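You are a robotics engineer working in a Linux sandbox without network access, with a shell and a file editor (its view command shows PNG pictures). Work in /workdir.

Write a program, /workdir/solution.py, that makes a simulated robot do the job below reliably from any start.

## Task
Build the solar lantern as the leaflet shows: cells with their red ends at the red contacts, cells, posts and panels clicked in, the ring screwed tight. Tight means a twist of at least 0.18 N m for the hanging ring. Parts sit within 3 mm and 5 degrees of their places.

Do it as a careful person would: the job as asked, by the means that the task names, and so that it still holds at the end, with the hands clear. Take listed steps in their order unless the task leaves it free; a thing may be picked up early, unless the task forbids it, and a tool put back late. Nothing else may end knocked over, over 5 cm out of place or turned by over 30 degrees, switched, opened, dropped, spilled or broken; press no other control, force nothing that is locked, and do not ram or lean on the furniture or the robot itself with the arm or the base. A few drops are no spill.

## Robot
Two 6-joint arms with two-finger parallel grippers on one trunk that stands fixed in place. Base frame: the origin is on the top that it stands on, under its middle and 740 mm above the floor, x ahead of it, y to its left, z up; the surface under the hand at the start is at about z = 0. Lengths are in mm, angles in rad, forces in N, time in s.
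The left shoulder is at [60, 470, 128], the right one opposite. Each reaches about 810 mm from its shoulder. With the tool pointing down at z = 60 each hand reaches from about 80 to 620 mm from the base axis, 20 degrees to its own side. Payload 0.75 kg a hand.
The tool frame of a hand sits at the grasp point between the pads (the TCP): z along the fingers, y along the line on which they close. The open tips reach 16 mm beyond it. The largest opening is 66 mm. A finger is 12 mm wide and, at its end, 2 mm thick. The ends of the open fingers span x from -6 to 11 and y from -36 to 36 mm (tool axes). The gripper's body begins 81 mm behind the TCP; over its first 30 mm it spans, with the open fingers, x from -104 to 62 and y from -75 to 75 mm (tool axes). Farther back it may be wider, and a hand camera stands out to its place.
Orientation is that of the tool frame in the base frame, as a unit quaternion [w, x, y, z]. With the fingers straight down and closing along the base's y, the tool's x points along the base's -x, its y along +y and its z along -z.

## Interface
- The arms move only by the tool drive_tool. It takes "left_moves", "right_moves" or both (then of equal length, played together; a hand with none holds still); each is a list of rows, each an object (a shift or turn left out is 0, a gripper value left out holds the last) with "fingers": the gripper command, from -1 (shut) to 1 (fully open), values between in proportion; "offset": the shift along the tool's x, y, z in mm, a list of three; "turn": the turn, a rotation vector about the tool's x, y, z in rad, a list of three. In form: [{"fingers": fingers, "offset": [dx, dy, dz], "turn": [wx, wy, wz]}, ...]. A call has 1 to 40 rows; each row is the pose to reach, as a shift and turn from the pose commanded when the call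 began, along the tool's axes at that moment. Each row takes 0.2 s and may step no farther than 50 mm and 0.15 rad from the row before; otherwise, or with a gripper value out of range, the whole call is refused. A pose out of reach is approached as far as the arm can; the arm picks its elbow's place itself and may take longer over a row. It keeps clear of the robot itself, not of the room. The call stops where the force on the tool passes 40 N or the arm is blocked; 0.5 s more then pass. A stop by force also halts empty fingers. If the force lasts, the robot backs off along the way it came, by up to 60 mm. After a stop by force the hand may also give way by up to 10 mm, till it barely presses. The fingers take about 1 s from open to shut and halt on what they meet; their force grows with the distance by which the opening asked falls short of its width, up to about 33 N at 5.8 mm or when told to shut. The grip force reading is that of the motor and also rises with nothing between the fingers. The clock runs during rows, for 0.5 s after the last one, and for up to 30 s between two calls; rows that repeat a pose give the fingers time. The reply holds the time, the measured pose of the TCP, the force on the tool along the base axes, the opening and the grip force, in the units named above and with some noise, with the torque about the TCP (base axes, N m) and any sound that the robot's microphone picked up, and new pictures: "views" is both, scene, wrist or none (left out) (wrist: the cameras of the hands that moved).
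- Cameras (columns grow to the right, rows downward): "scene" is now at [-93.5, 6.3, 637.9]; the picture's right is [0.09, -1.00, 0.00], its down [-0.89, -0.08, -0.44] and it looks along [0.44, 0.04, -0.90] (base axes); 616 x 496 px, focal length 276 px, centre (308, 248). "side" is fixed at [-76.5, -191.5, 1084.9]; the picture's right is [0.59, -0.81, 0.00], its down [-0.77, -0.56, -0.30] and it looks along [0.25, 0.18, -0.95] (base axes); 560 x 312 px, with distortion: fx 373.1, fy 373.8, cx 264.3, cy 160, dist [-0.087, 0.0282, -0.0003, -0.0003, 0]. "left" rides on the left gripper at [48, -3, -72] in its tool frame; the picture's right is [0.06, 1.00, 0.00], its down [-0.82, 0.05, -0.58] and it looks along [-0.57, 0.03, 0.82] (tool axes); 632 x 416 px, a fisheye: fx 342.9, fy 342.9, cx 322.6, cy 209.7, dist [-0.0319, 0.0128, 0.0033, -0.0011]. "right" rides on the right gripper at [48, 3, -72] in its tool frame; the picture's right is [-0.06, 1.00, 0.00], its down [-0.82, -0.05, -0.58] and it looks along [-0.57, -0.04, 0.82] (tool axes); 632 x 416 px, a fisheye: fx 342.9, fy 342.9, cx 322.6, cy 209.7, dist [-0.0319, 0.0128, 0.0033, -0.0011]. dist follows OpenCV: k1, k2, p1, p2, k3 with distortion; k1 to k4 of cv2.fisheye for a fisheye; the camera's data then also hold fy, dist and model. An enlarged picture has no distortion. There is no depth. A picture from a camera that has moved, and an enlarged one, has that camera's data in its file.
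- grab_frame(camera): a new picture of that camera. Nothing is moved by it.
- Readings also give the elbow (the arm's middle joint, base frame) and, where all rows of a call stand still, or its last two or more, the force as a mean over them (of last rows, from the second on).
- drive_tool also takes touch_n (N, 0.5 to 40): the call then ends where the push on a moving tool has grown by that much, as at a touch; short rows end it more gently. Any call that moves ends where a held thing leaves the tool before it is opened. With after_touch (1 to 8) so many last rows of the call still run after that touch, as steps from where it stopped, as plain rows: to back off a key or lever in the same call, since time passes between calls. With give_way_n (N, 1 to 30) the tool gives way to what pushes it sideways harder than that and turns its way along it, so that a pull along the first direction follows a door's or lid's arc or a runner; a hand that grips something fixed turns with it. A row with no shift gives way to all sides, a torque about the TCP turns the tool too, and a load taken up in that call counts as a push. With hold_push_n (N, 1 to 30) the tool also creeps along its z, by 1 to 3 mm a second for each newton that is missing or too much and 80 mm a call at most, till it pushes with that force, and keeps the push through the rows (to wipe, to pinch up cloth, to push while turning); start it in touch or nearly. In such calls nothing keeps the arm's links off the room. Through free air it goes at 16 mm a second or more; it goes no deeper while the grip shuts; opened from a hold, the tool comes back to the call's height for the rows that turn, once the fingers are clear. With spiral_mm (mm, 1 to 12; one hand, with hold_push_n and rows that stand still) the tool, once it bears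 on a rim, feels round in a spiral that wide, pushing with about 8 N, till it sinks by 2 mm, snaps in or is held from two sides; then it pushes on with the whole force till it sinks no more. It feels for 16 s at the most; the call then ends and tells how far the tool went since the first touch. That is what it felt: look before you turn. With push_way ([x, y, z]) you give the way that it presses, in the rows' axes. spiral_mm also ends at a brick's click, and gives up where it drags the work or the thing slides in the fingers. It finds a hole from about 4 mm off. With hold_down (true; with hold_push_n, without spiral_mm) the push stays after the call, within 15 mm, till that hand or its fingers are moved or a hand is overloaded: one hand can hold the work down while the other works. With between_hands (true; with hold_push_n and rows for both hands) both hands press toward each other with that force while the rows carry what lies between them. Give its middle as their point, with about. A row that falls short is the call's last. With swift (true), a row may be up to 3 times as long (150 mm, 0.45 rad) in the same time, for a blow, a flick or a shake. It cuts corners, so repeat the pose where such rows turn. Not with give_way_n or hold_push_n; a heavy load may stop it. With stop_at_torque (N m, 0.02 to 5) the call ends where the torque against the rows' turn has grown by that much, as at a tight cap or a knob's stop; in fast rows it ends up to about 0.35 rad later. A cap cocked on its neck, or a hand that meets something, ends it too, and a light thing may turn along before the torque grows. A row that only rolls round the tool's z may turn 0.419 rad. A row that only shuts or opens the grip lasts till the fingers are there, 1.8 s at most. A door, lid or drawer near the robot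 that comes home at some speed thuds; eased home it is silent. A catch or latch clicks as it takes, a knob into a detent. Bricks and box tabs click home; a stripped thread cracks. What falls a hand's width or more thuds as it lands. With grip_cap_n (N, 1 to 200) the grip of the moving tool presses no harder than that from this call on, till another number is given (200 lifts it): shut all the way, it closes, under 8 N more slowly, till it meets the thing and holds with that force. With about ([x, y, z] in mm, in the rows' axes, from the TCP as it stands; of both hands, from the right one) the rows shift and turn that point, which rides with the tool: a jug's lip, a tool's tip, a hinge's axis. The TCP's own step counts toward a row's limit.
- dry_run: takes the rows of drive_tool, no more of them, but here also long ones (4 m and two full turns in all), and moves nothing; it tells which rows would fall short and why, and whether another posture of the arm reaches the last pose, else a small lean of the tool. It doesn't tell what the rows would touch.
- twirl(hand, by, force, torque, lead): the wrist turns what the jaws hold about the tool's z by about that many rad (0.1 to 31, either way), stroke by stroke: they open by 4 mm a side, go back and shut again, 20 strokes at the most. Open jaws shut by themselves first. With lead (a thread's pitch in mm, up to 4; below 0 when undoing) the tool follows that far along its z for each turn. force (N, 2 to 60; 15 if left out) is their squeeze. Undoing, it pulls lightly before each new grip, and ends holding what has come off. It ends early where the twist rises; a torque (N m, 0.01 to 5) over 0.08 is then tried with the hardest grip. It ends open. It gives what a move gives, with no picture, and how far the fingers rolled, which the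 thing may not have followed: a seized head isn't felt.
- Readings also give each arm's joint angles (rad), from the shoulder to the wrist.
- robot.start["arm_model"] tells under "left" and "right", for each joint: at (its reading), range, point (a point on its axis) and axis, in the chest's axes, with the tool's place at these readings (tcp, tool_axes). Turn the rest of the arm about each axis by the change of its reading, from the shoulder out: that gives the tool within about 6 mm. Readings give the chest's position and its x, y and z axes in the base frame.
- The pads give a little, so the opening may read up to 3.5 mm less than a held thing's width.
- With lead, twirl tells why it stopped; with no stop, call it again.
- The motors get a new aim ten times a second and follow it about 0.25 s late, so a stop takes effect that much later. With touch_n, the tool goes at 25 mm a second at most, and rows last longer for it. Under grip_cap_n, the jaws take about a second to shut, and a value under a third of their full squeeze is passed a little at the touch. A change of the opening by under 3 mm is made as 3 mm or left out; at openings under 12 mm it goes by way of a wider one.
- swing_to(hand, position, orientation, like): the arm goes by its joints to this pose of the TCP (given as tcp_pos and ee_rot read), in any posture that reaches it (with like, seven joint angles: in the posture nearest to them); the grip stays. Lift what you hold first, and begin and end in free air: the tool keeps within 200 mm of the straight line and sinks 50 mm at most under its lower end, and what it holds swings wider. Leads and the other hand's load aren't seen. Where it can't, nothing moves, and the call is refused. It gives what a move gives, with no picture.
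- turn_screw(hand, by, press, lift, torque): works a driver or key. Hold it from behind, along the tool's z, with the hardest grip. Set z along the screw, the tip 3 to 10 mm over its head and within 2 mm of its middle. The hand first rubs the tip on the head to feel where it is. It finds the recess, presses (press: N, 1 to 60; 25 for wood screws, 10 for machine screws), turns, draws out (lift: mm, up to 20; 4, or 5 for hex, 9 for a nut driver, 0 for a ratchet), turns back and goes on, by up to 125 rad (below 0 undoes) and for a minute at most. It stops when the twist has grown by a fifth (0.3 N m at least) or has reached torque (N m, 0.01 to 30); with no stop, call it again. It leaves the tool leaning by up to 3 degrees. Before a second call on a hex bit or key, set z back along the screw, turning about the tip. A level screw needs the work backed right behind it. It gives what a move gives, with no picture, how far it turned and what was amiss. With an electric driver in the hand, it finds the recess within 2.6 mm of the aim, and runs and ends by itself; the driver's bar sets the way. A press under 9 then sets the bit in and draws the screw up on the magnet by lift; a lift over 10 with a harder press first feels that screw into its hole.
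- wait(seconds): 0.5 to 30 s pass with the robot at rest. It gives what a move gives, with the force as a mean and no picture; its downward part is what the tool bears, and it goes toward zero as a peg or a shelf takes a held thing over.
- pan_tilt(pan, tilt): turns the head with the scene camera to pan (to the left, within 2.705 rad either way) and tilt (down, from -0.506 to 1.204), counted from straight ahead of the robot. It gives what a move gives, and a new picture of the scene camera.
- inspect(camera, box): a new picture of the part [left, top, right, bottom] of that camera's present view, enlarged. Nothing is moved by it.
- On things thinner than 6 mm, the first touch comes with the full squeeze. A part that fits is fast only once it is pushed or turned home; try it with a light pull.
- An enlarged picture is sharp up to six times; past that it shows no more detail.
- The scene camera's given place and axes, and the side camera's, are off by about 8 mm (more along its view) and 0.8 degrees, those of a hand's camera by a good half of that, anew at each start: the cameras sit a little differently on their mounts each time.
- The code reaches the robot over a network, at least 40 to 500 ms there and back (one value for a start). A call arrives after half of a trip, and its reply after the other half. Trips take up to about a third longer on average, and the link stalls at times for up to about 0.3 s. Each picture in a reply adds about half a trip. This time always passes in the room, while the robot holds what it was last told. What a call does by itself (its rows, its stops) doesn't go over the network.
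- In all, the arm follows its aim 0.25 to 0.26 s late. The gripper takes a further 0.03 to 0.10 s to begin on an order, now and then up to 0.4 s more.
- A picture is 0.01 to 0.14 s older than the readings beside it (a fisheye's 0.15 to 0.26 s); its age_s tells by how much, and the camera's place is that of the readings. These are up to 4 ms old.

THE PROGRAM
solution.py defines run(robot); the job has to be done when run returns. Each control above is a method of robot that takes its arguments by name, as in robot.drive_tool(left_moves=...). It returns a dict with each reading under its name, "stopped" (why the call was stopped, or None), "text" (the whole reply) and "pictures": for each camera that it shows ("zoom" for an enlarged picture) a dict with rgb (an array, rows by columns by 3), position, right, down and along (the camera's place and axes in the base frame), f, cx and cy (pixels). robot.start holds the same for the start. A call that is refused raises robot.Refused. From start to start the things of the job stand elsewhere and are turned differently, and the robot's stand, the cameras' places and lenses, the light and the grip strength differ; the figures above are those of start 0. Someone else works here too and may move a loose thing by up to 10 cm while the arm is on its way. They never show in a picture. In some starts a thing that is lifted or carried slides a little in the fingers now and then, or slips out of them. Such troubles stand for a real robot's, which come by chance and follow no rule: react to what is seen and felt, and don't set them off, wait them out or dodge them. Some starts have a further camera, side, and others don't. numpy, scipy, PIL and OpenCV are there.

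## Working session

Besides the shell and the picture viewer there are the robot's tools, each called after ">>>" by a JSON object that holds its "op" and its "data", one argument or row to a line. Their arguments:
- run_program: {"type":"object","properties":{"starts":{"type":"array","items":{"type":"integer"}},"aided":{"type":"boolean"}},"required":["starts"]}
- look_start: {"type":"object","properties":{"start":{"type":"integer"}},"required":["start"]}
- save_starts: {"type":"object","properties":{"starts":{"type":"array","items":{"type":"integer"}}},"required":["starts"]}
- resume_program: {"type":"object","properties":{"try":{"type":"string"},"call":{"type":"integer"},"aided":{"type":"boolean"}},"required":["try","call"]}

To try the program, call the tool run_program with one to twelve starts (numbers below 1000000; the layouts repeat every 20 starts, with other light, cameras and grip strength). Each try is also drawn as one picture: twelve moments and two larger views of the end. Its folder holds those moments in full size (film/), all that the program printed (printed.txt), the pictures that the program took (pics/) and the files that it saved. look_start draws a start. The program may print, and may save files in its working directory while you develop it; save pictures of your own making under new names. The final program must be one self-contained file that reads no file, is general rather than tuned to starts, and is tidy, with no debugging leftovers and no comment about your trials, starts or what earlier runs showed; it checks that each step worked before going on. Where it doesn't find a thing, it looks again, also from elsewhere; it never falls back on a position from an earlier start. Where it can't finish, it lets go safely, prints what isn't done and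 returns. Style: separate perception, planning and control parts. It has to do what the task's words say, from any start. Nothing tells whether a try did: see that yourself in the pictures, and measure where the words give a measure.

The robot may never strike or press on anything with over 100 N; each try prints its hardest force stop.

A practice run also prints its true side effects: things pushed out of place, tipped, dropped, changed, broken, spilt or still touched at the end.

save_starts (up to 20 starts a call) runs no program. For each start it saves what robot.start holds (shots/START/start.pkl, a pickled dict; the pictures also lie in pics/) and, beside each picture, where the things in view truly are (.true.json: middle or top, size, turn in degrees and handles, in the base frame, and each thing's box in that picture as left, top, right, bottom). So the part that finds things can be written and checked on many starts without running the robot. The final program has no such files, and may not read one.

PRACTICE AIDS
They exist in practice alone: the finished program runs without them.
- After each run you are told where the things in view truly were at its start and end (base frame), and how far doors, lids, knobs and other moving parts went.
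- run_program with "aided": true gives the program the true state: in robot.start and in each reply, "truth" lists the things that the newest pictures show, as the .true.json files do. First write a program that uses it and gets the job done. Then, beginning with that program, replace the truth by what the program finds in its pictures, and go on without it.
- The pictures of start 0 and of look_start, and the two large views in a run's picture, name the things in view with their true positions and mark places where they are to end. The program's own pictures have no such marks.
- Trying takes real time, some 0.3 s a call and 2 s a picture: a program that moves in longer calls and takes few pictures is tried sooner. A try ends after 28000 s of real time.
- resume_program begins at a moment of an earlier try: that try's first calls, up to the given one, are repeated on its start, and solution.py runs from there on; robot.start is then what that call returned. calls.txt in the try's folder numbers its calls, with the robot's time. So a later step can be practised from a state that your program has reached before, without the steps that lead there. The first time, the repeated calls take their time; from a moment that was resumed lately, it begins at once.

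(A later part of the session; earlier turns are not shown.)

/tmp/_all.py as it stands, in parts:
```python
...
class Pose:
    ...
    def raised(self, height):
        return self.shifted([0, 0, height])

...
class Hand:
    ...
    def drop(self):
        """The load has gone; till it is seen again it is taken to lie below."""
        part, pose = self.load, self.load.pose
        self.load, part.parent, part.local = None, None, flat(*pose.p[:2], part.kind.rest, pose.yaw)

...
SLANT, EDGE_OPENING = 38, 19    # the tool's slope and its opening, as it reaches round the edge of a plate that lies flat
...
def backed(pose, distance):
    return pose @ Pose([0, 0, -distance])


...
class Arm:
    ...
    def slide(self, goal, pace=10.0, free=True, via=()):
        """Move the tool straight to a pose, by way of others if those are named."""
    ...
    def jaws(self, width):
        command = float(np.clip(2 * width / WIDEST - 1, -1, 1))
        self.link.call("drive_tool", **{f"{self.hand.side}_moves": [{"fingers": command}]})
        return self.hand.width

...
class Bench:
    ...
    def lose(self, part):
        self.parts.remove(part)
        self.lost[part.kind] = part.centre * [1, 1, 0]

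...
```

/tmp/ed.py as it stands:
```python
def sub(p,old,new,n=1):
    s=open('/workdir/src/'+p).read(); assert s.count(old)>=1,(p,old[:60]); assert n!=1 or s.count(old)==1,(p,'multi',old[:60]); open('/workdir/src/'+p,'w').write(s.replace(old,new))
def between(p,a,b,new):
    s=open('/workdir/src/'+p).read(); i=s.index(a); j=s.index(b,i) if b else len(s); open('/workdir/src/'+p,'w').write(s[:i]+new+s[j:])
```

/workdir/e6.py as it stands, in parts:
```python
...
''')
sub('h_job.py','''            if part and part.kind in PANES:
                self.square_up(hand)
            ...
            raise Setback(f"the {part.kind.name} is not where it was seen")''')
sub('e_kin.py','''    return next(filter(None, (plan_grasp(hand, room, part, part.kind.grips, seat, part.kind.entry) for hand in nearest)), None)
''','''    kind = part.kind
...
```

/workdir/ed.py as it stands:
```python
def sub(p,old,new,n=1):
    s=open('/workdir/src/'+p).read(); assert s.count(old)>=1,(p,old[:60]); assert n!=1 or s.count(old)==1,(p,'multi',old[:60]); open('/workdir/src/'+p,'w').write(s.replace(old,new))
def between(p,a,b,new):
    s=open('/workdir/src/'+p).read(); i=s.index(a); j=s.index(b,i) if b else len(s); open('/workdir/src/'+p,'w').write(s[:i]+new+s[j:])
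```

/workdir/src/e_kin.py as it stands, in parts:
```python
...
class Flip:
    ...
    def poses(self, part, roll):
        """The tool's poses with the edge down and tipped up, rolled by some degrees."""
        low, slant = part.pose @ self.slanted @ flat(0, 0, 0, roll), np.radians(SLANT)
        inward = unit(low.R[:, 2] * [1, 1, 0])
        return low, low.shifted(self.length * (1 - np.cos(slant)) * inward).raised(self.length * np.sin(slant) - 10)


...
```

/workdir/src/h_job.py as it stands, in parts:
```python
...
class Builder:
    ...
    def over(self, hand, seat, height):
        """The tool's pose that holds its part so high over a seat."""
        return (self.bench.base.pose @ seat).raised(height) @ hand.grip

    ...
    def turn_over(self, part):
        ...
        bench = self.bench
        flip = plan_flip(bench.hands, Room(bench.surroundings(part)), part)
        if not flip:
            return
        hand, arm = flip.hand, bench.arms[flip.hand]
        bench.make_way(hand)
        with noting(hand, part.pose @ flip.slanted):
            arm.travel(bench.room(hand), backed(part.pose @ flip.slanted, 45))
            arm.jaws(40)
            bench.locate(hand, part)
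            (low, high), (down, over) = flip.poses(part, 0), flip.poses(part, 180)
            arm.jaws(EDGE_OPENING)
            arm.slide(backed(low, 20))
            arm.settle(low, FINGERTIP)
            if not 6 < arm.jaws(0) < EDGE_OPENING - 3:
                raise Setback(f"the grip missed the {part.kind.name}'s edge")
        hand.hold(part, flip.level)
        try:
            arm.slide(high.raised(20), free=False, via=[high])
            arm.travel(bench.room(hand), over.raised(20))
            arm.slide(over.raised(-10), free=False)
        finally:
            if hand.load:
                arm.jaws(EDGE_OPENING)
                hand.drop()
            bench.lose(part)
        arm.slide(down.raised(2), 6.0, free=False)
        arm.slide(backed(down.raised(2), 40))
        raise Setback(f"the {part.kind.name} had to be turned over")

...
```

>>> {"op": "resume_program", "data": {
  "try": "057_start145",
  "call": 629,
  "aided": true
}}

```text
start 145: the program ran to its end; ended at 1229 s after 115 calls; force stops 0; side effects: none; picture: runs/068_start145/film.png
truly, at the start (base frame, mm): lantern base middle [196.0, 21.0, 80.0], turned -101.0 degrees; lantern deck middle [105.0, -210.0, 22.0], turned -90.0 degrees; led column middle [255.0, -330.0, 36.0], turned -90.0 degrees; mirror cone middle [195.0, -330.0, 15.0], turned -90.0 degrees; wide frosted pane middle [220.0, 337.0, 50.0], turned -91.0 degrees; narrow frosted pane middle [218.0, 227.0, 50.0], turned -91.0 degrees; wide frosted pane middle [280.0, 336.0, 50.0], turned -91.0 degrees; narrow frosted pane middle [278.0, 226.0, 50.0], turned -91.0 degrees; lantern roof middle [230.0, -210.0, 20.0], turned -90.0 degrees; red seal middle [130.0, -330.0, 12.0], turned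 -90.0 degrees; lantern cell middle [58.0, 341.0, 20.0], turned -91.0 degrees; lantern cell middle [56.0, 231.0, 20.0], turned -91.0 degrees; corner post middle [139.0, 359.0, 55.0], turned -91.0 degrees; corner post middle [138.0, 309.0, 55.0], turned -91.0 degrees; corner post middle [137.0, 259.0, 55.0], turned -91.0 degrees; corner post middle [136.0, 209.0, 55.0], turned -91.0 degrees
truly, at the end (base frame, mm): lantern base middle [196.0, 22.0, 80.0], turned -101.0 degrees; lantern deck middle [197.0, 21.0, 38.0], turned -101.0 degrees; led column middle [197.0, 22.0, 80.0], turned 79.0 degrees; mirror cone middle [197.0, 21.0, 115.0], turned 141.0 degrees; wide frosted pane middle [162.0, 29.0, 82.0], turned -101.0 degrees; narrow frosted pane middle [206.0, 66.0, 82.0], turned -11.0 degrees; wide frosted pane middle [233.0, 15.0, 82.0], turned -101.0 degrees; narrow frosted pane middle [188.0, -24.0, 82.0], turned -11.0 degrees; lantern roof middle [197.0, 22.0, 131.0], turned -101.0 degrees; red seal middle [130.0, -330.0, 12.0], turned -90.0 degrees; corner post middle [170.0, 74.0, 78.0], turned -101.0 degrees; corner post middle [241.0, 60.0, 78.0], turned -101.0 degrees; corner post middle [153.0, -17.0, 78.0], turned -12.0 degrees; corner post middle [224.0, -31.0, 78.0], turned -11.0 degrees; hanging ring middle [75.0, -330.0, 34.0], turned -90.0 degrees; solar panel middle [22.0, -192.0, 19.0], turned -90.0 degrees
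Step 14: the roof slipped out of the fingers.
Step 14: the grip missed the roof.
Step 14: the roof slipped out of the fingers.
done 14 unheard 0
```

>>> {"op": "resume_program", "data": {
  "try": "057_start145",
  "call": 629,
  "aided": true
}}

```text
start 145: the program ran to its end; ended at 1252 s after 120 calls; force stops 0; side effects: none; picture: runs/069_start145/film.png
truly, at the start (base frame, mm): lantern base middle [196.0, 21.0, 80.0], turned -101.0 degrees; lantern deck middle [105.0, -210.0, 22.0], turned -90.0 degrees; led column middle [255.0, -330.0, 36.0], turned -90.0 degrees; mirror cone middle [195.0, -330.0, 15.0], turned -90.0 degrees; wide frosted pane middle [220.0, 337.0, 50.0], turned -91.0 degrees; narrow frosted pane middle [218.0, 227.0, 50.0], turned -91.0 degrees; wide frosted pane middle [280.0, 336.0, 50.0], turned -91.0 degrees; narrow frosted pane middle [278.0, 226.0, 50.0], turned -91.0 degrees; lantern roof middle [230.0, -210.0, 20.0], turned -90.0 degrees; red seal middle [130.0, -330.0, 12.0], turned -90.0 degrees; lantern cell middle [58.0, 341.0, 20.0], turned -91.0 degrees; lantern cell middle [56.0, 231.0, 20.0], turned -91.0 degrees; corner post middle [139.0, 359.0, 55.0], turned -91.0 degrees; corner post middle [138.0, 309.0, 55.0], turned -91.0 degrees; corner post middle [137.0, 259.0, 55.0], turned -91.0 degrees; corner post middle [136.0, 209.0, 55.0], turned -91.0 degrees
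truly, at the end (base frame, mm): lantern base middle [196.0, 22.0, 80.0], turned -101.0 degrees; lantern deck middle [197.0, 21.0, 38.0], turned -101.0 degrees; led column middle [197.0, 21.0, 80.0], turned 79.0 degrees; mirror cone middle [197.0, 21.0, 115.0], turned 141.0 degrees; wide frosted pane middle [162.0, 28.0, 82.0], turned -101.0 degrees; narrow frosted pane middle [206.0, 66.0, 82.0], turned -11.0 degrees; wide frosted pane middle [233.0, 15.0, 82.0], turned -101.0 degrees; narrow frosted pane middle [188.0, -24.0, 82.0], turned -11.0 degrees; lantern roof middle [197.0, 21.0, 131.0], turned 80.0 degrees; red seal middle [130.0, -330.0, 12.0], turned -90.0 degrees; corner post middle [170.0, 73.0, 78.0], turned -101.0 degrees; corner post middle [241.0, 60.0, 78.0], turned -101.0 degrees; corner post middle [153.0, -17.0, 78.0], turned -12.0 degrees; corner post middle [224.0, -31.0, 78.0], turned -11.0 degrees; hanging ring middle [75.0, -330.0, 34.0], turned -90.0 degrees; solar panel middle [22.0, -192.0, 19.0], turned -90.0 degrees
Step 14: the roof slipped out of the fingers.
Step 14: the grip missed the roof.
Step 14: the roof had to be turned over.
done 14 unheard 0
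```

```bash
cd /workdir; for r in 067 068 069; do grep -h "DROP\|LANDED\|found\|! fetch\|! insert" runs/${r}*/log.txt | cut -c1-200; echo; done
```

```text
[644 1040s]    DROP roof 91 (232.7,-67.5,167.6 y-96.8 l0.9)
[646 1043s]   ! insert the roof slipped out of the fingers
[653 1048s]   found 1 of 1 [6, 7, 8, 9] roof(159.7,-179.2,16.0 y54.9 l0.2)
[654 1048s]  LANDED [([159.0, -178.0, 20.0], 56.0, 180, [8.0, 31.0])] seen ['(159.7,-179.2,16.0 y54.9 l0.2)']
[669 1095s]   ! fetch the grip missed the roof
[676 1103s]   found 0 of 0 [15, 16, 17] 
[691 1138s]   ! fetch the arm was stopped in row 5 (right hand): the force on the tool passed its limit at 44 N (the readings are from after the stop); the commanded pose is now the measured one
[699 1144s]   found 1 of 1 [21, 22, 23, 24] roof(225.9,-218.1,8.2 y62.4 l0.2)

[644 1040s]    DROP roof 93 (233.8,-68.9,167.1 y-96.9 l0.9)
[646 1043s]   ! insert the roof slipped out of the fingers
[653 1048s]   found 1 of 1 [6, 7, 8, 9] roof(171.6,-199.6,10.3 y47.6 l1.5)
[654 1048s]  LANDED [([169.0, -196.0, 20.0], 48.0, 180, [8.0, 31.0])] seen ['(171.6,-199.6,10.3 y47.6 l1.5)']
[668 1094s]   ! fetch the grip missed the roof
[675 1102s]   found 0 of 0 [15, 16, 17] 
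[688 1134s]   ! fetch the roof slipped out of the fingers
[696 1141s]   found 1 of 1 [21, 22, 23, 24] roof(154.6,-180.0,9.0 y47.8 l0.2)

[645 1041s]    DROP roof 104 (235.1,-79.7,166.5 y-96.4 l0.8)
[647 1044s]   ! insert the roof slipped out of the fingers
[654 1049s]   found 1 of 1 [6, 7, 8, 9] roof(187.3,-214.2,14.8 y67.8 l0.3)
[655 1049s]  LANDED [([187.0, -212.0, 20.0], 68.0, 180, [8.0, 31.0])] seen ['(187.3,-214.2,14.8 y67.8 l0.3)']
[669 1098s]   ! fetch the grip missed the roof
[676 1106s]   found 0 of 0 [15, 16, 17] 
[692 1148s]   ! fetch the roof had to be turned over
[699 1152s]   found 1 of 1 [21, 22, 23, 24] roof(178.7,-224.7,9.3 y67.5 l0.3)
```

```bash
cd /workdir && for r in 067 068 069; do grep -v confirm runs/${r}*/log.txt | sed -n '/> turn_over/,/> recover/p' | cut -c1-230; echo; done
```

```text
[676 1103s]   > turn_over roof
[677 1113s]    < travel Room (231.9,-231.0,58.5 y54.9 l128.0)  miss [-0.25 -0.14  0.38][0.1  0.09 0.02] F[2.3 0.  2.4] w6.0
[678 1114s]    > locate right roof
[681 1116s]     track roof [18, 19] 0.95/387 1.00/304  => -0.2 -4.2 -4.3 |-1.6 -0.1 0.0
[681 1116s]    < locate 5.97 
[683 1119s]    < slide (219.5,-222.2,45.4 y54.8 l126.4)  miss [-0.16 -0.37  0.05][-0.17  0.32 -0.25] F[1.8 0.7 2.1] w19.0
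[684 1121s]    < slide (206.3,-213.0,33.5 y54.8 l126.4)  miss [ 0.12 -0.53  1.24][-0.03 -0.06  0.1 ] F[ 1.9 -0.4  2.9] w19.0
[685 1122s]    < slide (206.3,-213.0,33.5 y54.8 l126.4)  miss [0.12 0.5  0.45][ 0.28 -0.02 -0.01] F[ 0.  -1.3  1.6] w19.0
[687 1126s]    < slide (189.0,-200.8,105.1 y54.8 l126.4)  miss [-2.08 -1.74 -0.24][-0.06  0.44  0.21] F[ 0.1 -0.1 -5.2] w10.8
[689 1136s]    < travel Room (189.0,-200.8,105.1 y-125.2 l126.4)  miss [-1.93  3.19  7.54][1.56 0.62 0.39] F[ 0.6 -2.9 15.4] w10.1
[690 1137s]     CALL drive_tool stopped in row 5 (right hand): the force on the tool passed its limit at 44 N (the readings are from after the stop); the commanded pose is now the measured one ['stops so far: 1, the hardest at 44 
[690 1137s]     ! slide the arm was stopped in row 5 (right hand): the force on the tool passed its limit at 44 N (the readings are from after the stop); the commanded pose is now the measured one
[691 1138s]    CALL drive_tool None ['stops so far: 1, the hardest at 44 N']
[691 1138s]    ! turn_over the arm was stopped in row 5 (right hand): the force on the tool passed its limit at 44 N (the readings are from after the stop); the commanded pose is now the measured one
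[691 1138s]   ! fetch the arm was stopped in row 5 (right hand): the force on the tool passed its limit at 44 N (the readings are from after the stop); the commanded pose is now the measured one
[691 1138s]  ! install the arm was stopped in row 5 (right hand): the force on the tool passed its limit at 44 N (the readings are from after the stop); the commanded pose is now the measured one
[691 1138s] === STEP 13r3 call 691
[691 1138s] > recover

[675 1102s]   > turn_over roof
[676 1110s]    < travel Room (236.6,-256.1,59.7 y-132.4 l127.6)  miss [ 0.78 -0.28  0.92][ 0.47 -0.07  0.17] F[ 2.6 -0.3  2.6] w6.0
[677 1111s]    > locate right roof
[680 1112s]     track roof [18, 19] 0.81/326 0.99/295 | 0.90/370 0.06/18 | 0.70/275 1.00/297 | 0.69/270 0.32/94  => -1.4 4.0 -2.2 |0.5 -0.4 0.0
[680 1112s]    < locate 4.76 
[682 1116s]    < slide (224.1,-246.5,45.9 y-132.4 l127.1)  miss [0.67 0.15 0.52][ 0.51 -0.2  -0.09] F[ 1.5 -0.8  3.2] w19.0
[683 1118s]    < slide (212.3,-235.7,33.9 y-132.4 l127.1)  miss [0.01 0.02 0.21][ 0.24  0.06 -0.03] F[ 2.6 -0.7  2.7] w19.0
[685 1122s]    < slide (196.7,-221.4,105.4 y-132.4 l127.1)  miss [-1.73 -1.17 -0.82][-0.1   0.18  0.24] F[-1.  -1.4 -6.4] w10.8
[687 1131s]    < travel Room (196.7,-221.4,105.4 y47.6 l127.1)  miss [-0.54  1.4   4.16][ 0.63  0.11 -0.11] F[ 1.4 -0.5  9.2] w10.8
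[688 1134s]     CALL drive_tool stopped in row 8 (right hand): the held thing left the tool; the commanded pose is now the measured one ['stopped in row 8 (right hand): the held thing left the tool; the commanded pose is now the m
[688 1134s]     ! slide the roof slipped out of the fingers
[688 1134s]    ! turn_over the roof slipped out of the fingers
[688 1134s]   ! fetch the roof slipped out of the fingers
[688 1134s]  ! install the roof slipped out of the fingers
[688 1134s] === STEP 13r3 call 688
[688 1134s] > recover

[676 1106s]   > turn_over roof
[677 1117s]    < travel Room (268.5,-248.9,58.4 y67.8 l128.2)  miss [ 0.2   0.1  -0.02][ 0.07  0.03 -0.13] F[2.3 0.5 2.8] w6.0
[678 1118s]    > locate right roof
[681 1119s]     track roof [18, 19] 0.76/301 1.00/378 | 0.95/395 0.01/5 | 0.71/280 1.00/377 | 0.78/312 0.00/1  => -4.1 1.5 -1.0 |-0.2 -0.0 0.0
[681 1119s]    < locate 4.44 
[683 1123s]    < slide (250.1,-245.9,44.2 y67.8 l128.4)  miss [ 0.21 -0.51  0.56][-0.12  0.11 -0.04] F[ 7.1  3.5 -3. ] w19.0
[684 1125s]    < slide (235.6,-240.0,31.8 y67.8 l128.4)  miss [-0.35 -0.64 -0.09][0.01 0.23 0.21] F[2.3 0.8 3.8] w19.0
[686 1129s]    < slide (215.9,-232.0,103.3 y67.8 l128.4)  miss [-2.41 -1.66 -0.56][-0.28  0.23  0.27] F[-1.1 -1.3 -6.5] w10.9
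[688 1139s]    < travel Room (215.9,-232.0,103.3 y-112.2 l128.4)  miss [ 1.28 -0.54  4.7 ][ 0.61  0.08 -0.15] F[ 3.2 -1.3 13.3] w10.9
[689 1141s]    < slide (215.9,-232.0,73.3 y-112.2 l128.4)  miss [ 0.77 -0.19 -0.2 ][ 0.35 -0.12 -0.03] F[1.6 0.7 6.2] w12.1
[691 1146s]    < slide (235.6,-240.0,33.8 y-112.2 l128.4) 6.00  miss [-1.15 -0.24 -1.71][-0.13 -0.24  0.44] F[-3.7 -0.9  1.2] w19.1
[692 1148s]    < slide (264.6,-251.8,58.6 y-112.2 l128.4)  miss [-3.68 -0.43  0.47][-0.11  0.48  0.81] F[-1.2  0.2 -4.2] w19.1
[692 1148s]    ! turn_over the roof had to be turned over
[692 1148s]   ! fetch the roof had to be turned over
[692 1148s]  ! install the roof had to be turned over
[692 1148s] === STEP 13r3 call 692
[692 1148s] > recover
```

```bash
cd /workdir && cat > /tmp/p.py <<'E'
from ed import *
sub('e_kin.py',".raised(self.length * np.sin(slant) - 10)",".raised(self.length * np.sin(slant) + 13)")
sub('h_job.py','''            arm.slide(over.raised(-10), free=False)
''','''            arm.slide(over, 6.0, free=False)
''')
E
PYTHONPATH=. python3 /tmp/p.py && python3 build.py z_dev.py x_job.py x_near.py STOP=14 "NEAR=(72,125)" 057_start145:13
```

```text
/workdir/runs/057_start145 ['[629 1012s] === STEP 13 call 629 real 1223 setbacks 0\n', '[1021 1665s] end call 1021 real 1932\n']
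3027 lines
```

>>> {"op": "resume_program", "data": {
  "try": "057_start145",
  "call": 629,
  "aided": true
}}

```text
start 145: the program ran to its end; ended at 1235 s after 118 calls; force stops 0; side effects: none; picture: runs/070_start145/film.png
truly, at the start (base frame, mm): lantern base middle [196.0, 21.0, 80.0], turned -101.0 degrees; lantern deck middle [105.0, -210.0, 22.0], turned -90.0 degrees; led column middle [255.0, -330.0, 36.0], turned -90.0 degrees; mirror cone middle [195.0, -330.0, 15.0], turned -90.0 degrees; wide frosted pane middle [220.0, 337.0, 50.0], turned -91.0 degrees; narrow frosted pane middle [218.0, 227.0, 50.0], turned -91.0 degrees; wide frosted pane middle [280.0, 336.0, 50.0], turned -91.0 degrees; narrow frosted pane middle [278.0, 226.0, 50.0], turned -91.0 degrees; lantern roof middle [230.0, -210.0, 20.0], turned -90.0 degrees; red seal middle [130.0, -330.0, 12.0], turned -90.0 degrees; lantern cell middle [58.0, 341.0, 20.0], turned -91.0 degrees; lantern cell middle [56.0, 231.0, 20.0], turned -91.0 degrees; corner post middle [139.0, 359.0, 55.0], turned -91.0 degrees; corner post middle [138.0, 309.0, 55.0], turned -91.0 degrees; corner post middle [137.0, 259.0, 55.0], turned -91.0 degrees; corner post middle [136.0, 209.0, 55.0], turned -91.0 degrees
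truly, at the end (base frame, mm): lantern base middle [196.0, 22.0, 80.0], turned -101.0 degrees; lantern deck middle [197.0, 21.0, 38.0], turned -101.0 degrees; led column middle [197.0, 22.0, 80.0], turned 79.0 degrees; mirror cone middle [197.0, 21.0, 115.0], turned 141.0 degrees; wide frosted pane middle [162.0, 28.0, 82.0], turned -101.0 degrees; narrow frosted pane middle [206.0, 66.0, 82.0], turned -11.0 degrees; wide frosted pane middle [233.0, 15.0, 82.0], turned -101.0 degrees; narrow frosted pane middle [188.0, -24.0, 82.0], turned -11.0 degrees; lantern roof middle [197.0, 21.0, 131.0], turned -101.0 degrees; red seal middle [130.0, -330.0, 12.0], turned -90.0 degrees; corner post middle [170.0, 73.0, 78.0], turned -101.0 degrees; corner post middle [241.0, 60.0, 78.0], turned -101.0 degrees; corner post middle [153.0, -17.0, 78.0], turned -12.0 degrees; corner post middle [224.0, -31.0, 78.0], turned -11.0 degrees; hanging ring middle [75.0, -330.0, 34.0], turned -90.0 degrees; solar panel middle [22.0, -192.0, 19.0], turned -90.0 degrees
Step 14: the roof slipped out of the fingers.
Step 14: the grip missed the roof.
Step 14: the arm was stopped in row 4 (right hand): the held thing left the tool; the commanded pose is now the measured one.
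done 14 unheard 0
```

>>> {"op": "resume_program", "data": {
  "try": "057_start145",
  "call": 629,
  "aided": true
}}

```text
start 145: the program ran to its end; ended at 1244 s after 120 calls; force stops 0; side effects: none; picture: runs/071_start145/film.png
truly, at the start (base frame, mm): lantern base middle [196.0, 21.0, 80.0], turned -101.0 degrees; lantern deck middle [105.0, -210.0, 22.0], turned -90.0 degrees; led column middle [255.0, -330.0, 36.0], turned -90.0 degrees; mirror cone middle [195.0, -330.0, 15.0], turned -90.0 degrees; wide frosted pane middle [220.0, 337.0, 50.0], turned -91.0 degrees; narrow frosted pane middle [218.0, 227.0, 50.0], turned -91.0 degrees; wide frosted pane middle [280.0, 336.0, 50.0], turned -91.0 degrees; narrow frosted pane middle [278.0, 226.0, 50.0], turned -91.0 degrees; lantern roof middle [230.0, -210.0, 20.0], turned -90.0 degrees; red seal middle [130.0, -330.0, 12.0], turned -90.0 degrees; lantern cell middle [58.0, 341.0, 20.0], turned -91.0 degrees; lantern cell middle [56.0, 231.0, 20.0], turned -91.0 degrees; corner post middle [139.0, 359.0, 55.0], turned -91.0 degrees; corner post middle [138.0, 309.0, 55.0], turned -91.0 degrees; corner post middle [137.0, 259.0, 55.0], turned -91.0 degrees; corner post middle [136.0, 209.0, 55.0], turned -91.0 degrees
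truly, at the end (base frame, mm): lantern base middle [196.0, 22.0, 80.0], turned -101.0 degrees; lantern deck middle [197.0, 21.0, 38.0], turned -101.0 degrees; led column middle [197.0, 22.0, 80.0], turned 79.0 degrees; mirror cone middle [197.0, 21.0, 115.0], turned 141.0 degrees; wide frosted pane middle [162.0, 28.0, 82.0], turned -101.0 degrees; narrow frosted pane middle [206.0, 66.0, 82.0], turned -11.0 degrees; wide frosted pane middle [233.0, 15.0, 82.0], turned -101.0 degrees; narrow frosted pane middle [188.0, -24.0, 82.0], turned -11.0 degrees; lantern roof middle [197.0, 21.0, 131.0], turned -101.0 degrees; red seal middle [130.0, -330.0, 12.0], turned -90.0 degrees; corner post middle [170.0, 73.0, 78.0], turned -101.0 degrees; corner post middle [241.0, 60.0, 78.0], turned -101.0 degrees; corner post middle [153.0, -17.0, 78.0], turned -12.0 degrees; corner post middle [224.0, -31.0, 78.0], turned -11.0 degrees; hanging ring middle [75.0, -330.0, 34.0], turned -90.0 degrees; solar panel middle [22.0, -192.0, 19.0], turned -90.0 degrees
Step 14: the roof slipped out of the fingers.
Step 14: the grip missed the roof.
Step 14: the roof had to be turned over.
done 14 unheard 0
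```

```bash
cd /workdir; for r in 070 071; do grep -h "DROP\|LANDED\|found\|! fetch\|! insert" runs/${r}*/log.txt | cut -c1-200; grep -v confirm runs/${r}*/log.txt | sed -n '/> turn_over/,/> recover/p' | cut -c1-200; echo; done
```

```text
[644 1040s]    DROP roof 103 (234.1,-78.6,166.4 y-96.6 l0.8)
[646 1042s]   ! insert the roof slipped out of the fingers
[653 1047s]   found 1 of 1 [6, 7, 8, 9] roof(177.7,-213.5,15.2 y64.0 l0.5)
[654 1047s]  LANDED [([177.0, -212.0, 20.0], 65.0, 180, [8.0, 31.0])] seen ['(177.7,-213.5,15.2 y64.0 l0.5)']
[668 1096s]   ! fetch the grip missed the roof
[675 1104s]   found 0 of 0 [15, 16, 17] 
[691 1146s]   ! fetch the arm was stopped in row 4 (right hand): the held thing left the tool; the commanded pose is now the measured one
[699 1151s]   found 1 of 1 [21, 22, 23, 24] roof(303.8,-324.8,7.5 y54.2 l4.8)
[675 1104s]   > turn_over roof
[676 1114s]    < travel Room (256.3,-253.6,58.4 y64.0 l128.2)  miss [ 0.44 -0.24  0.55][ 0.09  0.11 -0.01] F[ 3.1 -0.1  2.9] w6.0
[677 1115s]    > locate right roof
[680 1116s]     track roof [18, 19] 0.75/297 1.00/368 | 0.95/396 0.04/13 | 0.69/275 1.00/368 | 0.77/307 0.52/192  => -4.0 1.6 -0.9 |-0.2 0.0 0.0
[680 1116s]    < locate 4.44 
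[682 1121s]    < slide (238.3,-249.4,44.2 y64.0 l128.4)  miss [ 0.3  -0.61  0.63][ 0.01  0.08 -0.11] F[ 6.5  1.9 -2.3] w19.0
[683 1123s]    < slide (224.2,-242.5,31.8 y64.0 l128.4)  miss [ 0.   -0.65 -0.23][ 0.15  0.1  -0.34] F[ 1.7 -0.1  3.1] w19.0
[685 1127s]    < slide (205.1,-233.3,126.4 y64.0 l128.4)  miss [-2.17 -0.87  0.42][-0.32  0.41  0.32] F[-0.1 -1.1 -6.5] w10.9
[687 1136s]    < travel Room (205.1,-233.3,126.4 y-116.0 l128.4)  miss [ 0.9   0.33 -0.91][ 0.14  0.03 -0.05] F[-5.7 -2.2 -1.6] w10.9
[688 1138s]    < slide (205.1,-233.3,106.4 y-116.0 l128.4) 6.00  miss [0.26 0.42 2.03][0.25 0.1  0.06] F[1.6 0.  6. ] w10.9
[690 1144s]    < slide (224.2,-242.5,33.8 y-116.0 l128.4) 6.00  miss [-0.57 -0.9  -0.13][0.17 0.07 0.31] F[-2.4 -1.3  1.3] w19.8
[691 1146s]     CALL drive_tool stopped in row 4 (right hand): the held thing left the tool; the commanded pose is now the measured one ['stopped in row 4 (right hand): the held thing left the tool; t
[691 1146s]     ! slide the arm was stopped in row 4 (right hand): the held thing left the tool; the commanded pose is now the measured one
[691 1146s]    ! turn_over the arm was stopped in row 4 (right hand): the held thing left the tool; the commanded pose is now the measured one
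[691 1146s]   ! fetch the arm was stopped in row 4 (right hand): the held thing left the tool; the commanded pose is now the measured one
[691 1146s]  ! install the arm was stopped in row 4 (right hand): the held thing left the tool; the commanded pose is now the measured one
[691 1146s] === STEP 13r3 call 691
[691 1146s] > recover

[644 1040s]    DROP roof 108 (235.4,-83.2,166.2 y-95.9 l0.8)
[646 1043s]   ! insert the roof slipped out of the fingers
[653 1048s]   found 1 of 1 [6, 7, 8, 9] roof(150.4,-170.5,15.6 y26.8 l0.1)
[654 1048s]  LANDED [([150.0, -169.0, 20.0], 28.0, 180, [8.0, 31.0])] seen ['(150.4,-170.5,15.6 y26.8 l0.1)']
[668 1100s]   ! fetch the grip missed the roof
[675 1108s]   found 0 of 0 [15, 16, 17] 
[691 1149s]   ! fetch the roof had to be turned over
[699 1156s]   found 1 of 1 [21, 22, 23, 24] roof(289.4,-281.2,9.7 y92.0 l8.9)
[675 1108s]   > turn_over roof
[676 1117s]    < travel Room (192.4,-248.5,59.4 y-153.1 l128.0)  miss [0.3  0.55 0.28][ 0.29 -0.03  0.24] F[2.6 0.1 3. ] w6.0
[677 1119s]    > locate right roof
[680 1120s]     track roof [18, 19] 0.88/349 0.93/323 | 0.89/364 0.37/130 | 0.58/226 0.94/323 | 0.64/253 0.21/73  => 0.8 -4.0 -3.1 |-1.5 0.9 -0.1
[680 1120s]    < locate 5.12 
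[682 1124s]    < slide (185.1,-234.9,45.3 y-153.0 l126.5)  miss [-0.04 -0.1   0.97][-0.05 -0.18  0.07] F[ 1.9 -1.1  4.4] w19.0
[683 1126s]    < slide (177.8,-220.6,33.4 y-153.0 l126.5)  miss [-0.54 -0.07  0.15][ 0.08 -0.13 -0.1 ] F[ 2.5 -0.1  3. ] w19.0
[685 1130s]    < slide (168.2,-201.7,127.9 y-153.0 l126.5)  miss [-1.57 -1.05 -1.43][-0.29  0.34  0.33] F[ 0.1 -0.7 -7. ] w10.8
[687 1139s]    < travel Room (168.2,-201.7,127.9 y27.0 l126.5)  miss [-0.08  0.35  1.45][ 0.33 -0.16  0.28] F[ 0.7  0.8 -2. ] w10.7
[688 1141s]    < slide (168.2,-201.7,107.9 y27.0 l126.5) 6.00  miss [0.31 2.13 2.84][ 0.73  0.4  -0.33] F[2.  1.2 5.8] w10.7
[690 1147s]    < slide (177.8,-220.6,35.4 y27.0 l126.5) 6.00  miss [0.74 0.06 0.34][ 0.09  0.02 -0.2 ] F[1.  1.1 3.2] w18.9
[691 1149s]    < slide (192.4,-249.2,59.2 y27.0 l126.5)  miss [-2.68 -0.22  0.26][-0.04  0.81  0.2 ] F[-0.7  1.9 -3.6] w18.7
[691 1149s]    ! turn_over the roof had to be turned over
[691 1149s]   ! fetch the roof had to be turned over
[691 1149s]  ! install the roof had to be turned over
[691 1149s] === STEP 13r3 call 691
[691 1149s] > recover
```

```bash
cd /workdir && cat > /tmp/p.py <<'E'
from ed import *
sub('h_job.py','''                arm.jaws(EDGE_OPENING)
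                hand.drop()
            bench.lose(part)
        arm.slide(down.raised(2), 6.0, free=False)
        arm.slide(backed(down.raised(2), 40))
''','''                arm.jaws(40)
                hand.drop()
            bench.lose(part)
        arm.slide(down.raised(10), 6.0, free=False)
        arm.slide(backed(down.raised(10), 40))
''')
E
PYTHONPATH=. python3 /tmp/p.py && python3 build.py z_dev.py x_job.py x_near.py STOP=14 "NEAR=(60,125)" 057_start145:13
```

```text
/workdir/runs/057_start145 ['[629 1012s] === STEP 13 call 629 real 1223 setbacks 0\n', '[1021 1665s] end call 1021 real 1932\n']
3027 lines
```

>>> {"op": "resume_program", "data": {
  "try": "057_start145",
  "call": 629,
  "aided": true
}}

```text
start 145: the program ran to its end; ended at 1254 s after 121 calls; force stops 0; side effects: none; picture: runs/072_start145/film.png
truly, at the start (base frame, mm): lantern base middle [196.0, 21.0, 80.0], turned -101.0 degrees; lantern deck middle [105.0, -210.0, 22.0], turned -90.0 degrees; led column middle [255.0, -330.0, 36.0], turned -90.0 degrees; mirror cone middle [195.0, -330.0, 15.0], turned -90.0 degrees; wide frosted pane middle [220.0, 337.0, 50.0], turned -91.0 degrees; narrow frosted pane middle [218.0, 227.0, 50.0], turned -91.0 degrees; wide frosted pane middle [280.0, 336.0, 50.0], turned -91.0 degrees; narrow frosted pane middle [278.0, 226.0, 50.0], turned -91.0 degrees; lantern roof middle [230.0, -210.0, 20.0], turned -90.0 degrees; red seal middle [130.0, -330.0, 12.0], turned -90.0 degrees; lantern cell middle [58.0, 341.0, 20.0], turned -91.0 degrees; lantern cell middle [56.0, 231.0, 20.0], turned -91.0 degrees; corner post middle [139.0, 359.0, 55.0], turned -91.0 degrees; corner post middle [138.0, 309.0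, 55.0], turned -91.0 degrees; corner post middle [137.0, 259.0, 55.0], turned -91.0 degrees; corner post middle [136.0, 209.0, 55.0], turned -91.0 degrees
truly, at the end (base frame, mm): lantern base middle [196.0, 22.0, 80.0], turned -101.0 degrees; lantern deck middle [197.0, 22.0, 38.0], turned -101.0 degrees; led column middle [197.0, 22.0, 80.0], turned 79.0 degrees; mirror cone middle [197.0, 22.0, 115.0], turned 141.0 degrees; wide frosted pane middle [162.0, 29.0, 82.0], turned -101.0 degrees; narrow frosted pane middle [206.0, 67.0, 82.0], turned -11.0 degrees; wide frosted pane middle [233.0, 15.0, 82.0], turned -101.0 degrees; narrow frosted pane middle [188.0, -23.0, 82.0], turned -11.0 degrees; lantern roof middle [198.0, 21.0, 131.0], turned 79.0 degrees; red seal middle [130.0, -330.0, 12.0], turned -90.0 degrees; corner post middle [171.0, 74.0, 78.0], turned -101.0 degrees; corner post middle [241.0, 60.0, 78.0], turned -101.0 degrees; corner post middle [153.0, -17.0, 78.0], turned -11.0 degrees; corner post middle [224.0, -30.0, 78.0], turned -11.0 degrees; hanging ring middle [75.0, -330.0, 34.0], turned -90.0 degrees; solar panel middle [22.0, -192.0, 19.0], turned -90.0 degrees
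Step 14: the roof slipped out of the fingers.
Step 14: the grip missed the roof.
Step 14: the roof had to be turned over.
done 14 unheard 0
```

>>> {"op": "resume_program", "data": {
  "try": "057_start145",
  "call": 629,
  "aided": true
}}

```text
start 145: the program ran to its end; ended at 1262 s after 122 calls; force stops 0; side effects: none; picture: runs/073_start145/film.png
truly, at the start (base frame, mm): lantern base middle [196.0, 21.0, 80.0], turned -101.0 degrees; lantern deck middle [105.0, -210.0, 22.0], turned -90.0 degrees; led column middle [255.0, -330.0, 36.0], turned -90.0 degrees; mirror cone middle [195.0, -330.0, 15.0], turned -90.0 degrees; wide frosted pane middle [220.0, 337.0, 50.0], turned -91.0 degrees; narrow frosted pane middle [218.0, 227.0, 50.0], turned -91.0 degrees; wide frosted pane middle [280.0, 336.0, 50.0], turned -91.0 degrees; narrow frosted pane middle [278.0, 226.0, 50.0], turned -91.0 degrees; lantern roof middle [230.0, -210.0, 20.0], turned -90.0 degrees; red seal middle [130.0, -330.0, 12.0], turned -90.0 degrees; lantern cell middle [58.0, 341.0, 20.0], turned -91.0 degrees; lantern cell middle [56.0, 231.0, 20.0], turned -91.0 degrees; corner post middle [139.0, 359.0, 55.0], turned -91.0 degrees; corner post middle [138.0, 309.0, 55.0], turned -91.0 degrees; corner post middle [137.0, 259.0, 55.0], turned -91.0 degrees; corner post middle [136.0, 209.0, 55.0], turned -91.0 degrees
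truly, at the end (base frame, mm): lantern base middle [196.0, 22.0, 80.0], turned -101.0 degrees; lantern deck middle [197.0, 22.0, 38.0], turned -101.0 degrees; led column middle [197.0, 22.0, 80.0], turned 79.0 degrees; mirror cone middle [197.0, 22.0, 115.0], turned 141.0 degrees; wide frosted pane middle [162.0, 29.0, 82.0], turned -101.0 degrees; narrow frosted pane middle [206.0, 67.0, 82.0], turned -11.0 degrees; wide frosted pane middle [233.0, 15.0, 82.0], turned -101.0 degrees; narrow frosted pane middle [188.0, -23.0, 82.0], turned -11.0 degrees; lantern roof middle [198.0, 21.0, 131.0], turned 79.0 degrees; red seal middle [130.0, -330.0, 12.0], turned -90.0 degrees; corner post middle [171.0, 74.0, 78.0], turned -101.0 degrees; corner post middle [241.0, 60.0, 78.0], turned -101.0 degrees; corner post middle [153.0, -16.0, 78.0], turned -12.0 degrees; corner post middle [224.0, -30.0, 78.0], turned -11.0 degrees; hanging ring middle [75.0, -330.0, 34.0], turned -90.0 degrees; solar panel middle [22.0, -192.0, 19.0], turned -90.0 degrees
Step 14: the roof slipped out of the fingers.
Step 14: the grip missed the roof.
Step 14: the roof had to be turned over.
done 14 unheard 0
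```

```bash
cd /workdir; for r in 072 073; do grep -h "DROP\|LANDED\|found\|! fetch\|! insert" runs/${r}*/log.txt | cut -c1-200; grep -v confirm runs/${r}*/log.txt | sed -n '/> turn_over/,/> recover/p' | cut -c1-200; echo; done
```

```text
[644 1041s]    DROP roof 68 (227.3,-44.0,170.4 y-98.0 l0.5)
[646 1043s]   ! insert the roof slipped out of the fingers
[653 1049s]   found 1 of 1 [6, 7, 8, 9] roof(250.6,-154.8,8.8 y-78.5 l1.4)
[654 1049s]  LANDED [([246.0, -151.0, 20.0], 102.0, 180, [8.0, 31.0])] seen ['(250.6,-154.8,8.8 y-78.5 l1.4)']
[668 1099s]   ! fetch the grip missed the roof
[675 1107s]   found 0 of 0 [15, 16, 17] 
[691 1149s]   ! fetch the roof had to be turned over
[699 1159s]   found 1 of 1 [21, 22, 23, 24] roof(274.5,-177.5,8.7 y-24.5 l0.2)
[675 1107s]   > turn_over roof
[676 1117s]    < travel Room (159.9,-168.9,58.2 y-78.3 l127.9)  miss [ 0.66 -0.98 -0.19][ 0.22 -0.23 -0.35] F[0.5 1.  2.6] w6.0
[677 1119s]    > locate right roof
[680 1120s]     track roof [18, 19] 0.90/359 0.90/295 | 0.89/364 0.15/48 | 0.59/229 0.92/303 | 0.65/256 0.50/165  => 1.2 3.5 -3.8 |1.4 0.2 0.0
[680 1120s]    < locate 5.31 
[682 1124s]    < slide (175.7,-166.8,44.9 y-78.4 l126.5)  miss [-0.24 -0.65  0.4 ][-0.05  0.14 -0.28] F[-0.7 -0.9  3.4] w19.0
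[683 1126s]    < slide (191.5,-163.5,33.0 y-78.4 l126.5)  miss [-0.34 -0.69 -0.35][ 0.04 -0.08 -0.32] F[-0.9 -1.2  2.9] w19.0
[685 1130s]    < slide (212.2,-159.3,127.6 y-78.4 l126.5)  miss [ 0.24 -2.58 -1.78][-0.78  0.11 -0.67] F[-0.8  0.6 -6.2] w10.8
[687 1139s]    < travel Room (212.2,-159.3,127.6 y101.6 l126.5)  miss [-0.07 -0.35 -0.28][-0.18 -0.05  0.22] F[ 0.5  5.2 -2.6] w10.5
[688 1141s]    < slide (212.2,-159.3,107.6 y101.6 l126.5) 6.00  miss [0.35 2.99 4.08][ 0.17 -1.05  0.74] F[0.3 1.9 6.1] w10.5
[690 1147s]    < slide (191.5,-163.5,43.0 y101.6 l126.5) 6.00  miss [0.06 0.36 1.09][-0.03 -0.19 -0.02] F[0.6 1.9 3.2] w39.6
[691 1149s]    < slide (159.9,-170.0,66.8 y101.6 l126.5)  miss [ 1.16 -2.75 -0.96][-0.68 -0.44 -0.43] F[ 2.3 -0.3 -5.7] w39.6
[691 1149s]    ! turn_over the roof had to be turned over
[691 1149s]   ! fetch the roof had to be turned over
[691 1149s]  ! install the roof had to be turned over
[691 1149s] === STEP 13r3 call 691
[691 1149s] > recover

[644 1040s]    DROP roof 124 (237.5,-99.5,162.7 y-95.6 l1.0)
[646 1042s]   ! insert the roof slipped out of the fingers
[653 1047s]   found 1 of 1 [6, 7, 8, 9] roof(136.9,-197.8,16.1 y25.7 l0.2)
[654 1047s]  LANDED [([137.0, -197.0, 20.0], 26.0, 180, [8.0, 31.0])] seen ['(136.9,-197.8,16.1 y25.7 l0.2)']
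[668 1101s]   ! fetch the grip missed the roof
[676 1112s]   found 0 of 0 [15, 16, 17] 
[692 1153s]   ! fetch the roof had to be turned over
[700 1161s]   found 1 of 1 [21, 22, 23, 24] roof(159.8,-225.3,6.7 y25.3 l0.4)
[676 1112s]   > turn_over roof
[677 1121s]    < travel Room (176.8,-277.2,58.7 y-154.2 l128.0)  miss [-0.3  -0.14 -0.49][-0.04 -0.4   0.28] F[ 1.5 -0.6  3.3] w6.0
[678 1122s]    > locate right roof
[681 1124s]     track roof [18, 19] 0.64/249 0.99/344 | 0.88/356 0.30/106 | 0.57/223 0.99/347 | 0.63/246 0.55/192  => 4.8 1.3 -0.4 |-0.4 0.1 0.0
[681 1124s]    < locate 4.98 
[683 1128s]    < slide (173.0,-258.6,44.1 y-154.3 l128.4)  miss [-0.08 -0.06 -0.14][ 0.3  -0.13  0.22] F[-0.4 -0.6  0.8] w19.0
[684 1130s]    < slide (166.2,-244.4,31.7 y-154.3 l128.4)  miss [ 0.3  -0.69  0.75][ 0.27 -0.22 -0.16] F[ 2.1 -1.2  3.5] w19.0
[686 1134s]    < slide (157.0,-225.3,126.3 y-154.3 l128.4)  miss [-2.65 -0.59 -1.26][-0.09  0.32  0.3 ] F[-1.  -1.2 -6.6] w10.8
[688 1143s]    < travel Room (157.0,-225.3,126.3 y25.7 l128.4)  miss [ 0.44 -0.1   0.  ][-0.12  0.08 -0.19] F[-3.7 -1.1 -3.4] w10.8
[689 1145s]    < slide (157.0,-225.3,106.3 y25.7 l128.4) 6.00  miss [1.31 0.88 2.64][ 0.19  0.04 -0.69] F[ 2.7 -0.8  7.3] w10.8
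[691 1150s]    < slide (166.2,-244.4,41.7 y25.7 l128.4) 6.00  miss [0.2  0.22 0.69][-0.01 -0.04 -0.14] F[0.7 1.4 2.9] w39.9
[692 1153s]    < slide (179.8,-272.7,66.6 y25.7 l128.4)  miss [-3.19 -0.14 -0.32][0.23 0.58 0.27] F[-2.7  1.1 -5.7] w39.8
[692 1153s]    ! turn_over the roof had to be turned over
[692 1153s]   ! fetch the roof had to be turned over
[692 1153s]  ! install the roof had to be turned over
[692 1153s] === STEP 13r3 call 692
[692 1153s] > recover
```

```bash
cd /workdir && grep -n -A12 "^def deck_shape" src/b_kit.py; grep -n -A4 "^def roof_shape" src/b_kit.py; grep "=== STEP" runs/057_start145/log.txt | head -8; cat x_drop.py; sed -n '/^STEPS/,/^$/p' src/b_kit.py
```

```text
58:def deck_shape():
59-    sockets = [block(both(4.4), both(4.4), (16, 16.05), "hole", at=flat(s * 46, t * 36), rims=(False, True))
60-               for s in SIDES for t in SIDES]
61-    return Shape([block(both(56), both(46), (4, 16), "white"), drum(13, (16, 28), "white"), spot(3.7, 28, "hole"),
62-                  block(both(52), both(42), (0, 4), "white", seen=False)] + sockets)
63-
64-
65-def column_shape():
66-    strips = [block((10, 12.6), both(2.2), (7.5, 49), "gold", at=flat(0, 0, 0, a)) for a in range(0, 360, 45)]
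67-    return Shape([drum(12, (0, 56), "grey"), spot(3.9, 56, "hole")] + strips)
68-
69-
70-def cone_shape():
91:def roof_shape():
92-    return Shape([block(both(60), both(50), (5.5, 10.6), "yellow"), drum(13, (10.6, 23), "yellow"), spot(3.7, 23, "ochre")])
93-
94-
95-def seal_shape():
[92 189s] === STEP 0 call 92 real 492 setbacks 0
[135 285s] === STEP 1 call 135 real 565 setbacks 0
[177 345s] === STEP 2 call 177 real 620 setbacks 0
[225 419s] === STEP 3 call 225 real 705 setbacks 0
[268 485s] === STEP 4 call 268 real 765 setbacks 0
[306 539s] === STEP 5 call 306 real 813 setbacks 0
[348 606s] === STEP 6 call 348 real 876 setbacks 0
[389 665s] === STEP 7 call 389 real 931 setbacks 0
import random
DROPS=tuple(random.sample([0,1,2,3,4,5,6,7,8],2)+random.sample([13,14,16,17],1)+[15]); ROWS=(4,17); DEV.armed=False; DEV.dropped=set(); DEV.lost=None
_insert=Builder.insert
def insert(job,hand,seat):
    DEV.armed=job.done in DROPS and job.done not in DEV.dropped and not job.setbacks; DEV.step=job.done
    try: return _insert(job,hand,seat)
    finally: DEV.armed=False
Builder.insert=insert
_call2=Link.call
def call2(self,name,**k):
    side=next((s for s in ('left','right') if s+'_moves' in k),None)
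    if DEV.armed and name=='drive_tool' and len(k[side+'_moves'])>16:
        DEV.armed=False; DEV.dropped.add(DEV.step); hand=next(h for h in self.hands if h.side==side)
        n=random.randint(*ROWS); rows=[dict(r) for r in k[side+'_moves'][:n+1]]
        rows[n-2]['fingers']=min(1,2*(hand.width+7)/WIDEST-1)
        _call2(self,name,**{side+'_moves':rows}); LOG('DROP',hand.load.kind.name,'row',n,ps(hand.load.pose)); DEV.lost=hand.load.kind
        r=_call2(self,name,**{side+'_moves':[{'fingers':-1}]})
        return dict(r,stopped='the held thing left the tool')
    return _call2(self,name,**k)
Link.call=call2
_survey=Bench.survey
def survey(b,*a):
    _survey(b,*a)
    if DEV.lost:
        b.scene.view(); T=DEV.truth or []; T=T['things'] if isinstance(T,dict) else T
        LOG('LANDED',[(x['centre'],x['yaw'],x['tilt'],x['foot_top_z']) for x in T if DEV.lost.name.split()[-1].lower() in x['name'].lower()],'seen',[ps(p.pose) for p in b.loose(DEV.lost)]); DEV.lost=None
Bench.survey=survey
STEPS = ([(CELL, flat(0, y, 14.6)) for y in (21, -21)]
         + [(DECK, flat(0, 0, 23)), (COLUMN, flat(0, 0, 51)), (CONE, flat(0, 0, 107))]
         + [(POST, flat(s * 46, t * 36, 30.6)) for s in (1, -1) for t in (1, -1)]
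         + [(WIDE_PANE, flat(0, t * 36, 39)) for t in (1, -1)]
         + [(NARROW_PANE, flat(s * 46, 0, 39, 90)) for s in (1, -1)]
         + [(ROOF, flat(0, 0, 118.2)), (SEAL, flat(0, 0, 141.2)), (RING, flat(0, 0, 154))]
         + [(PANEL, flat(0, y, 128.8)) for y in (31, -31)])
```

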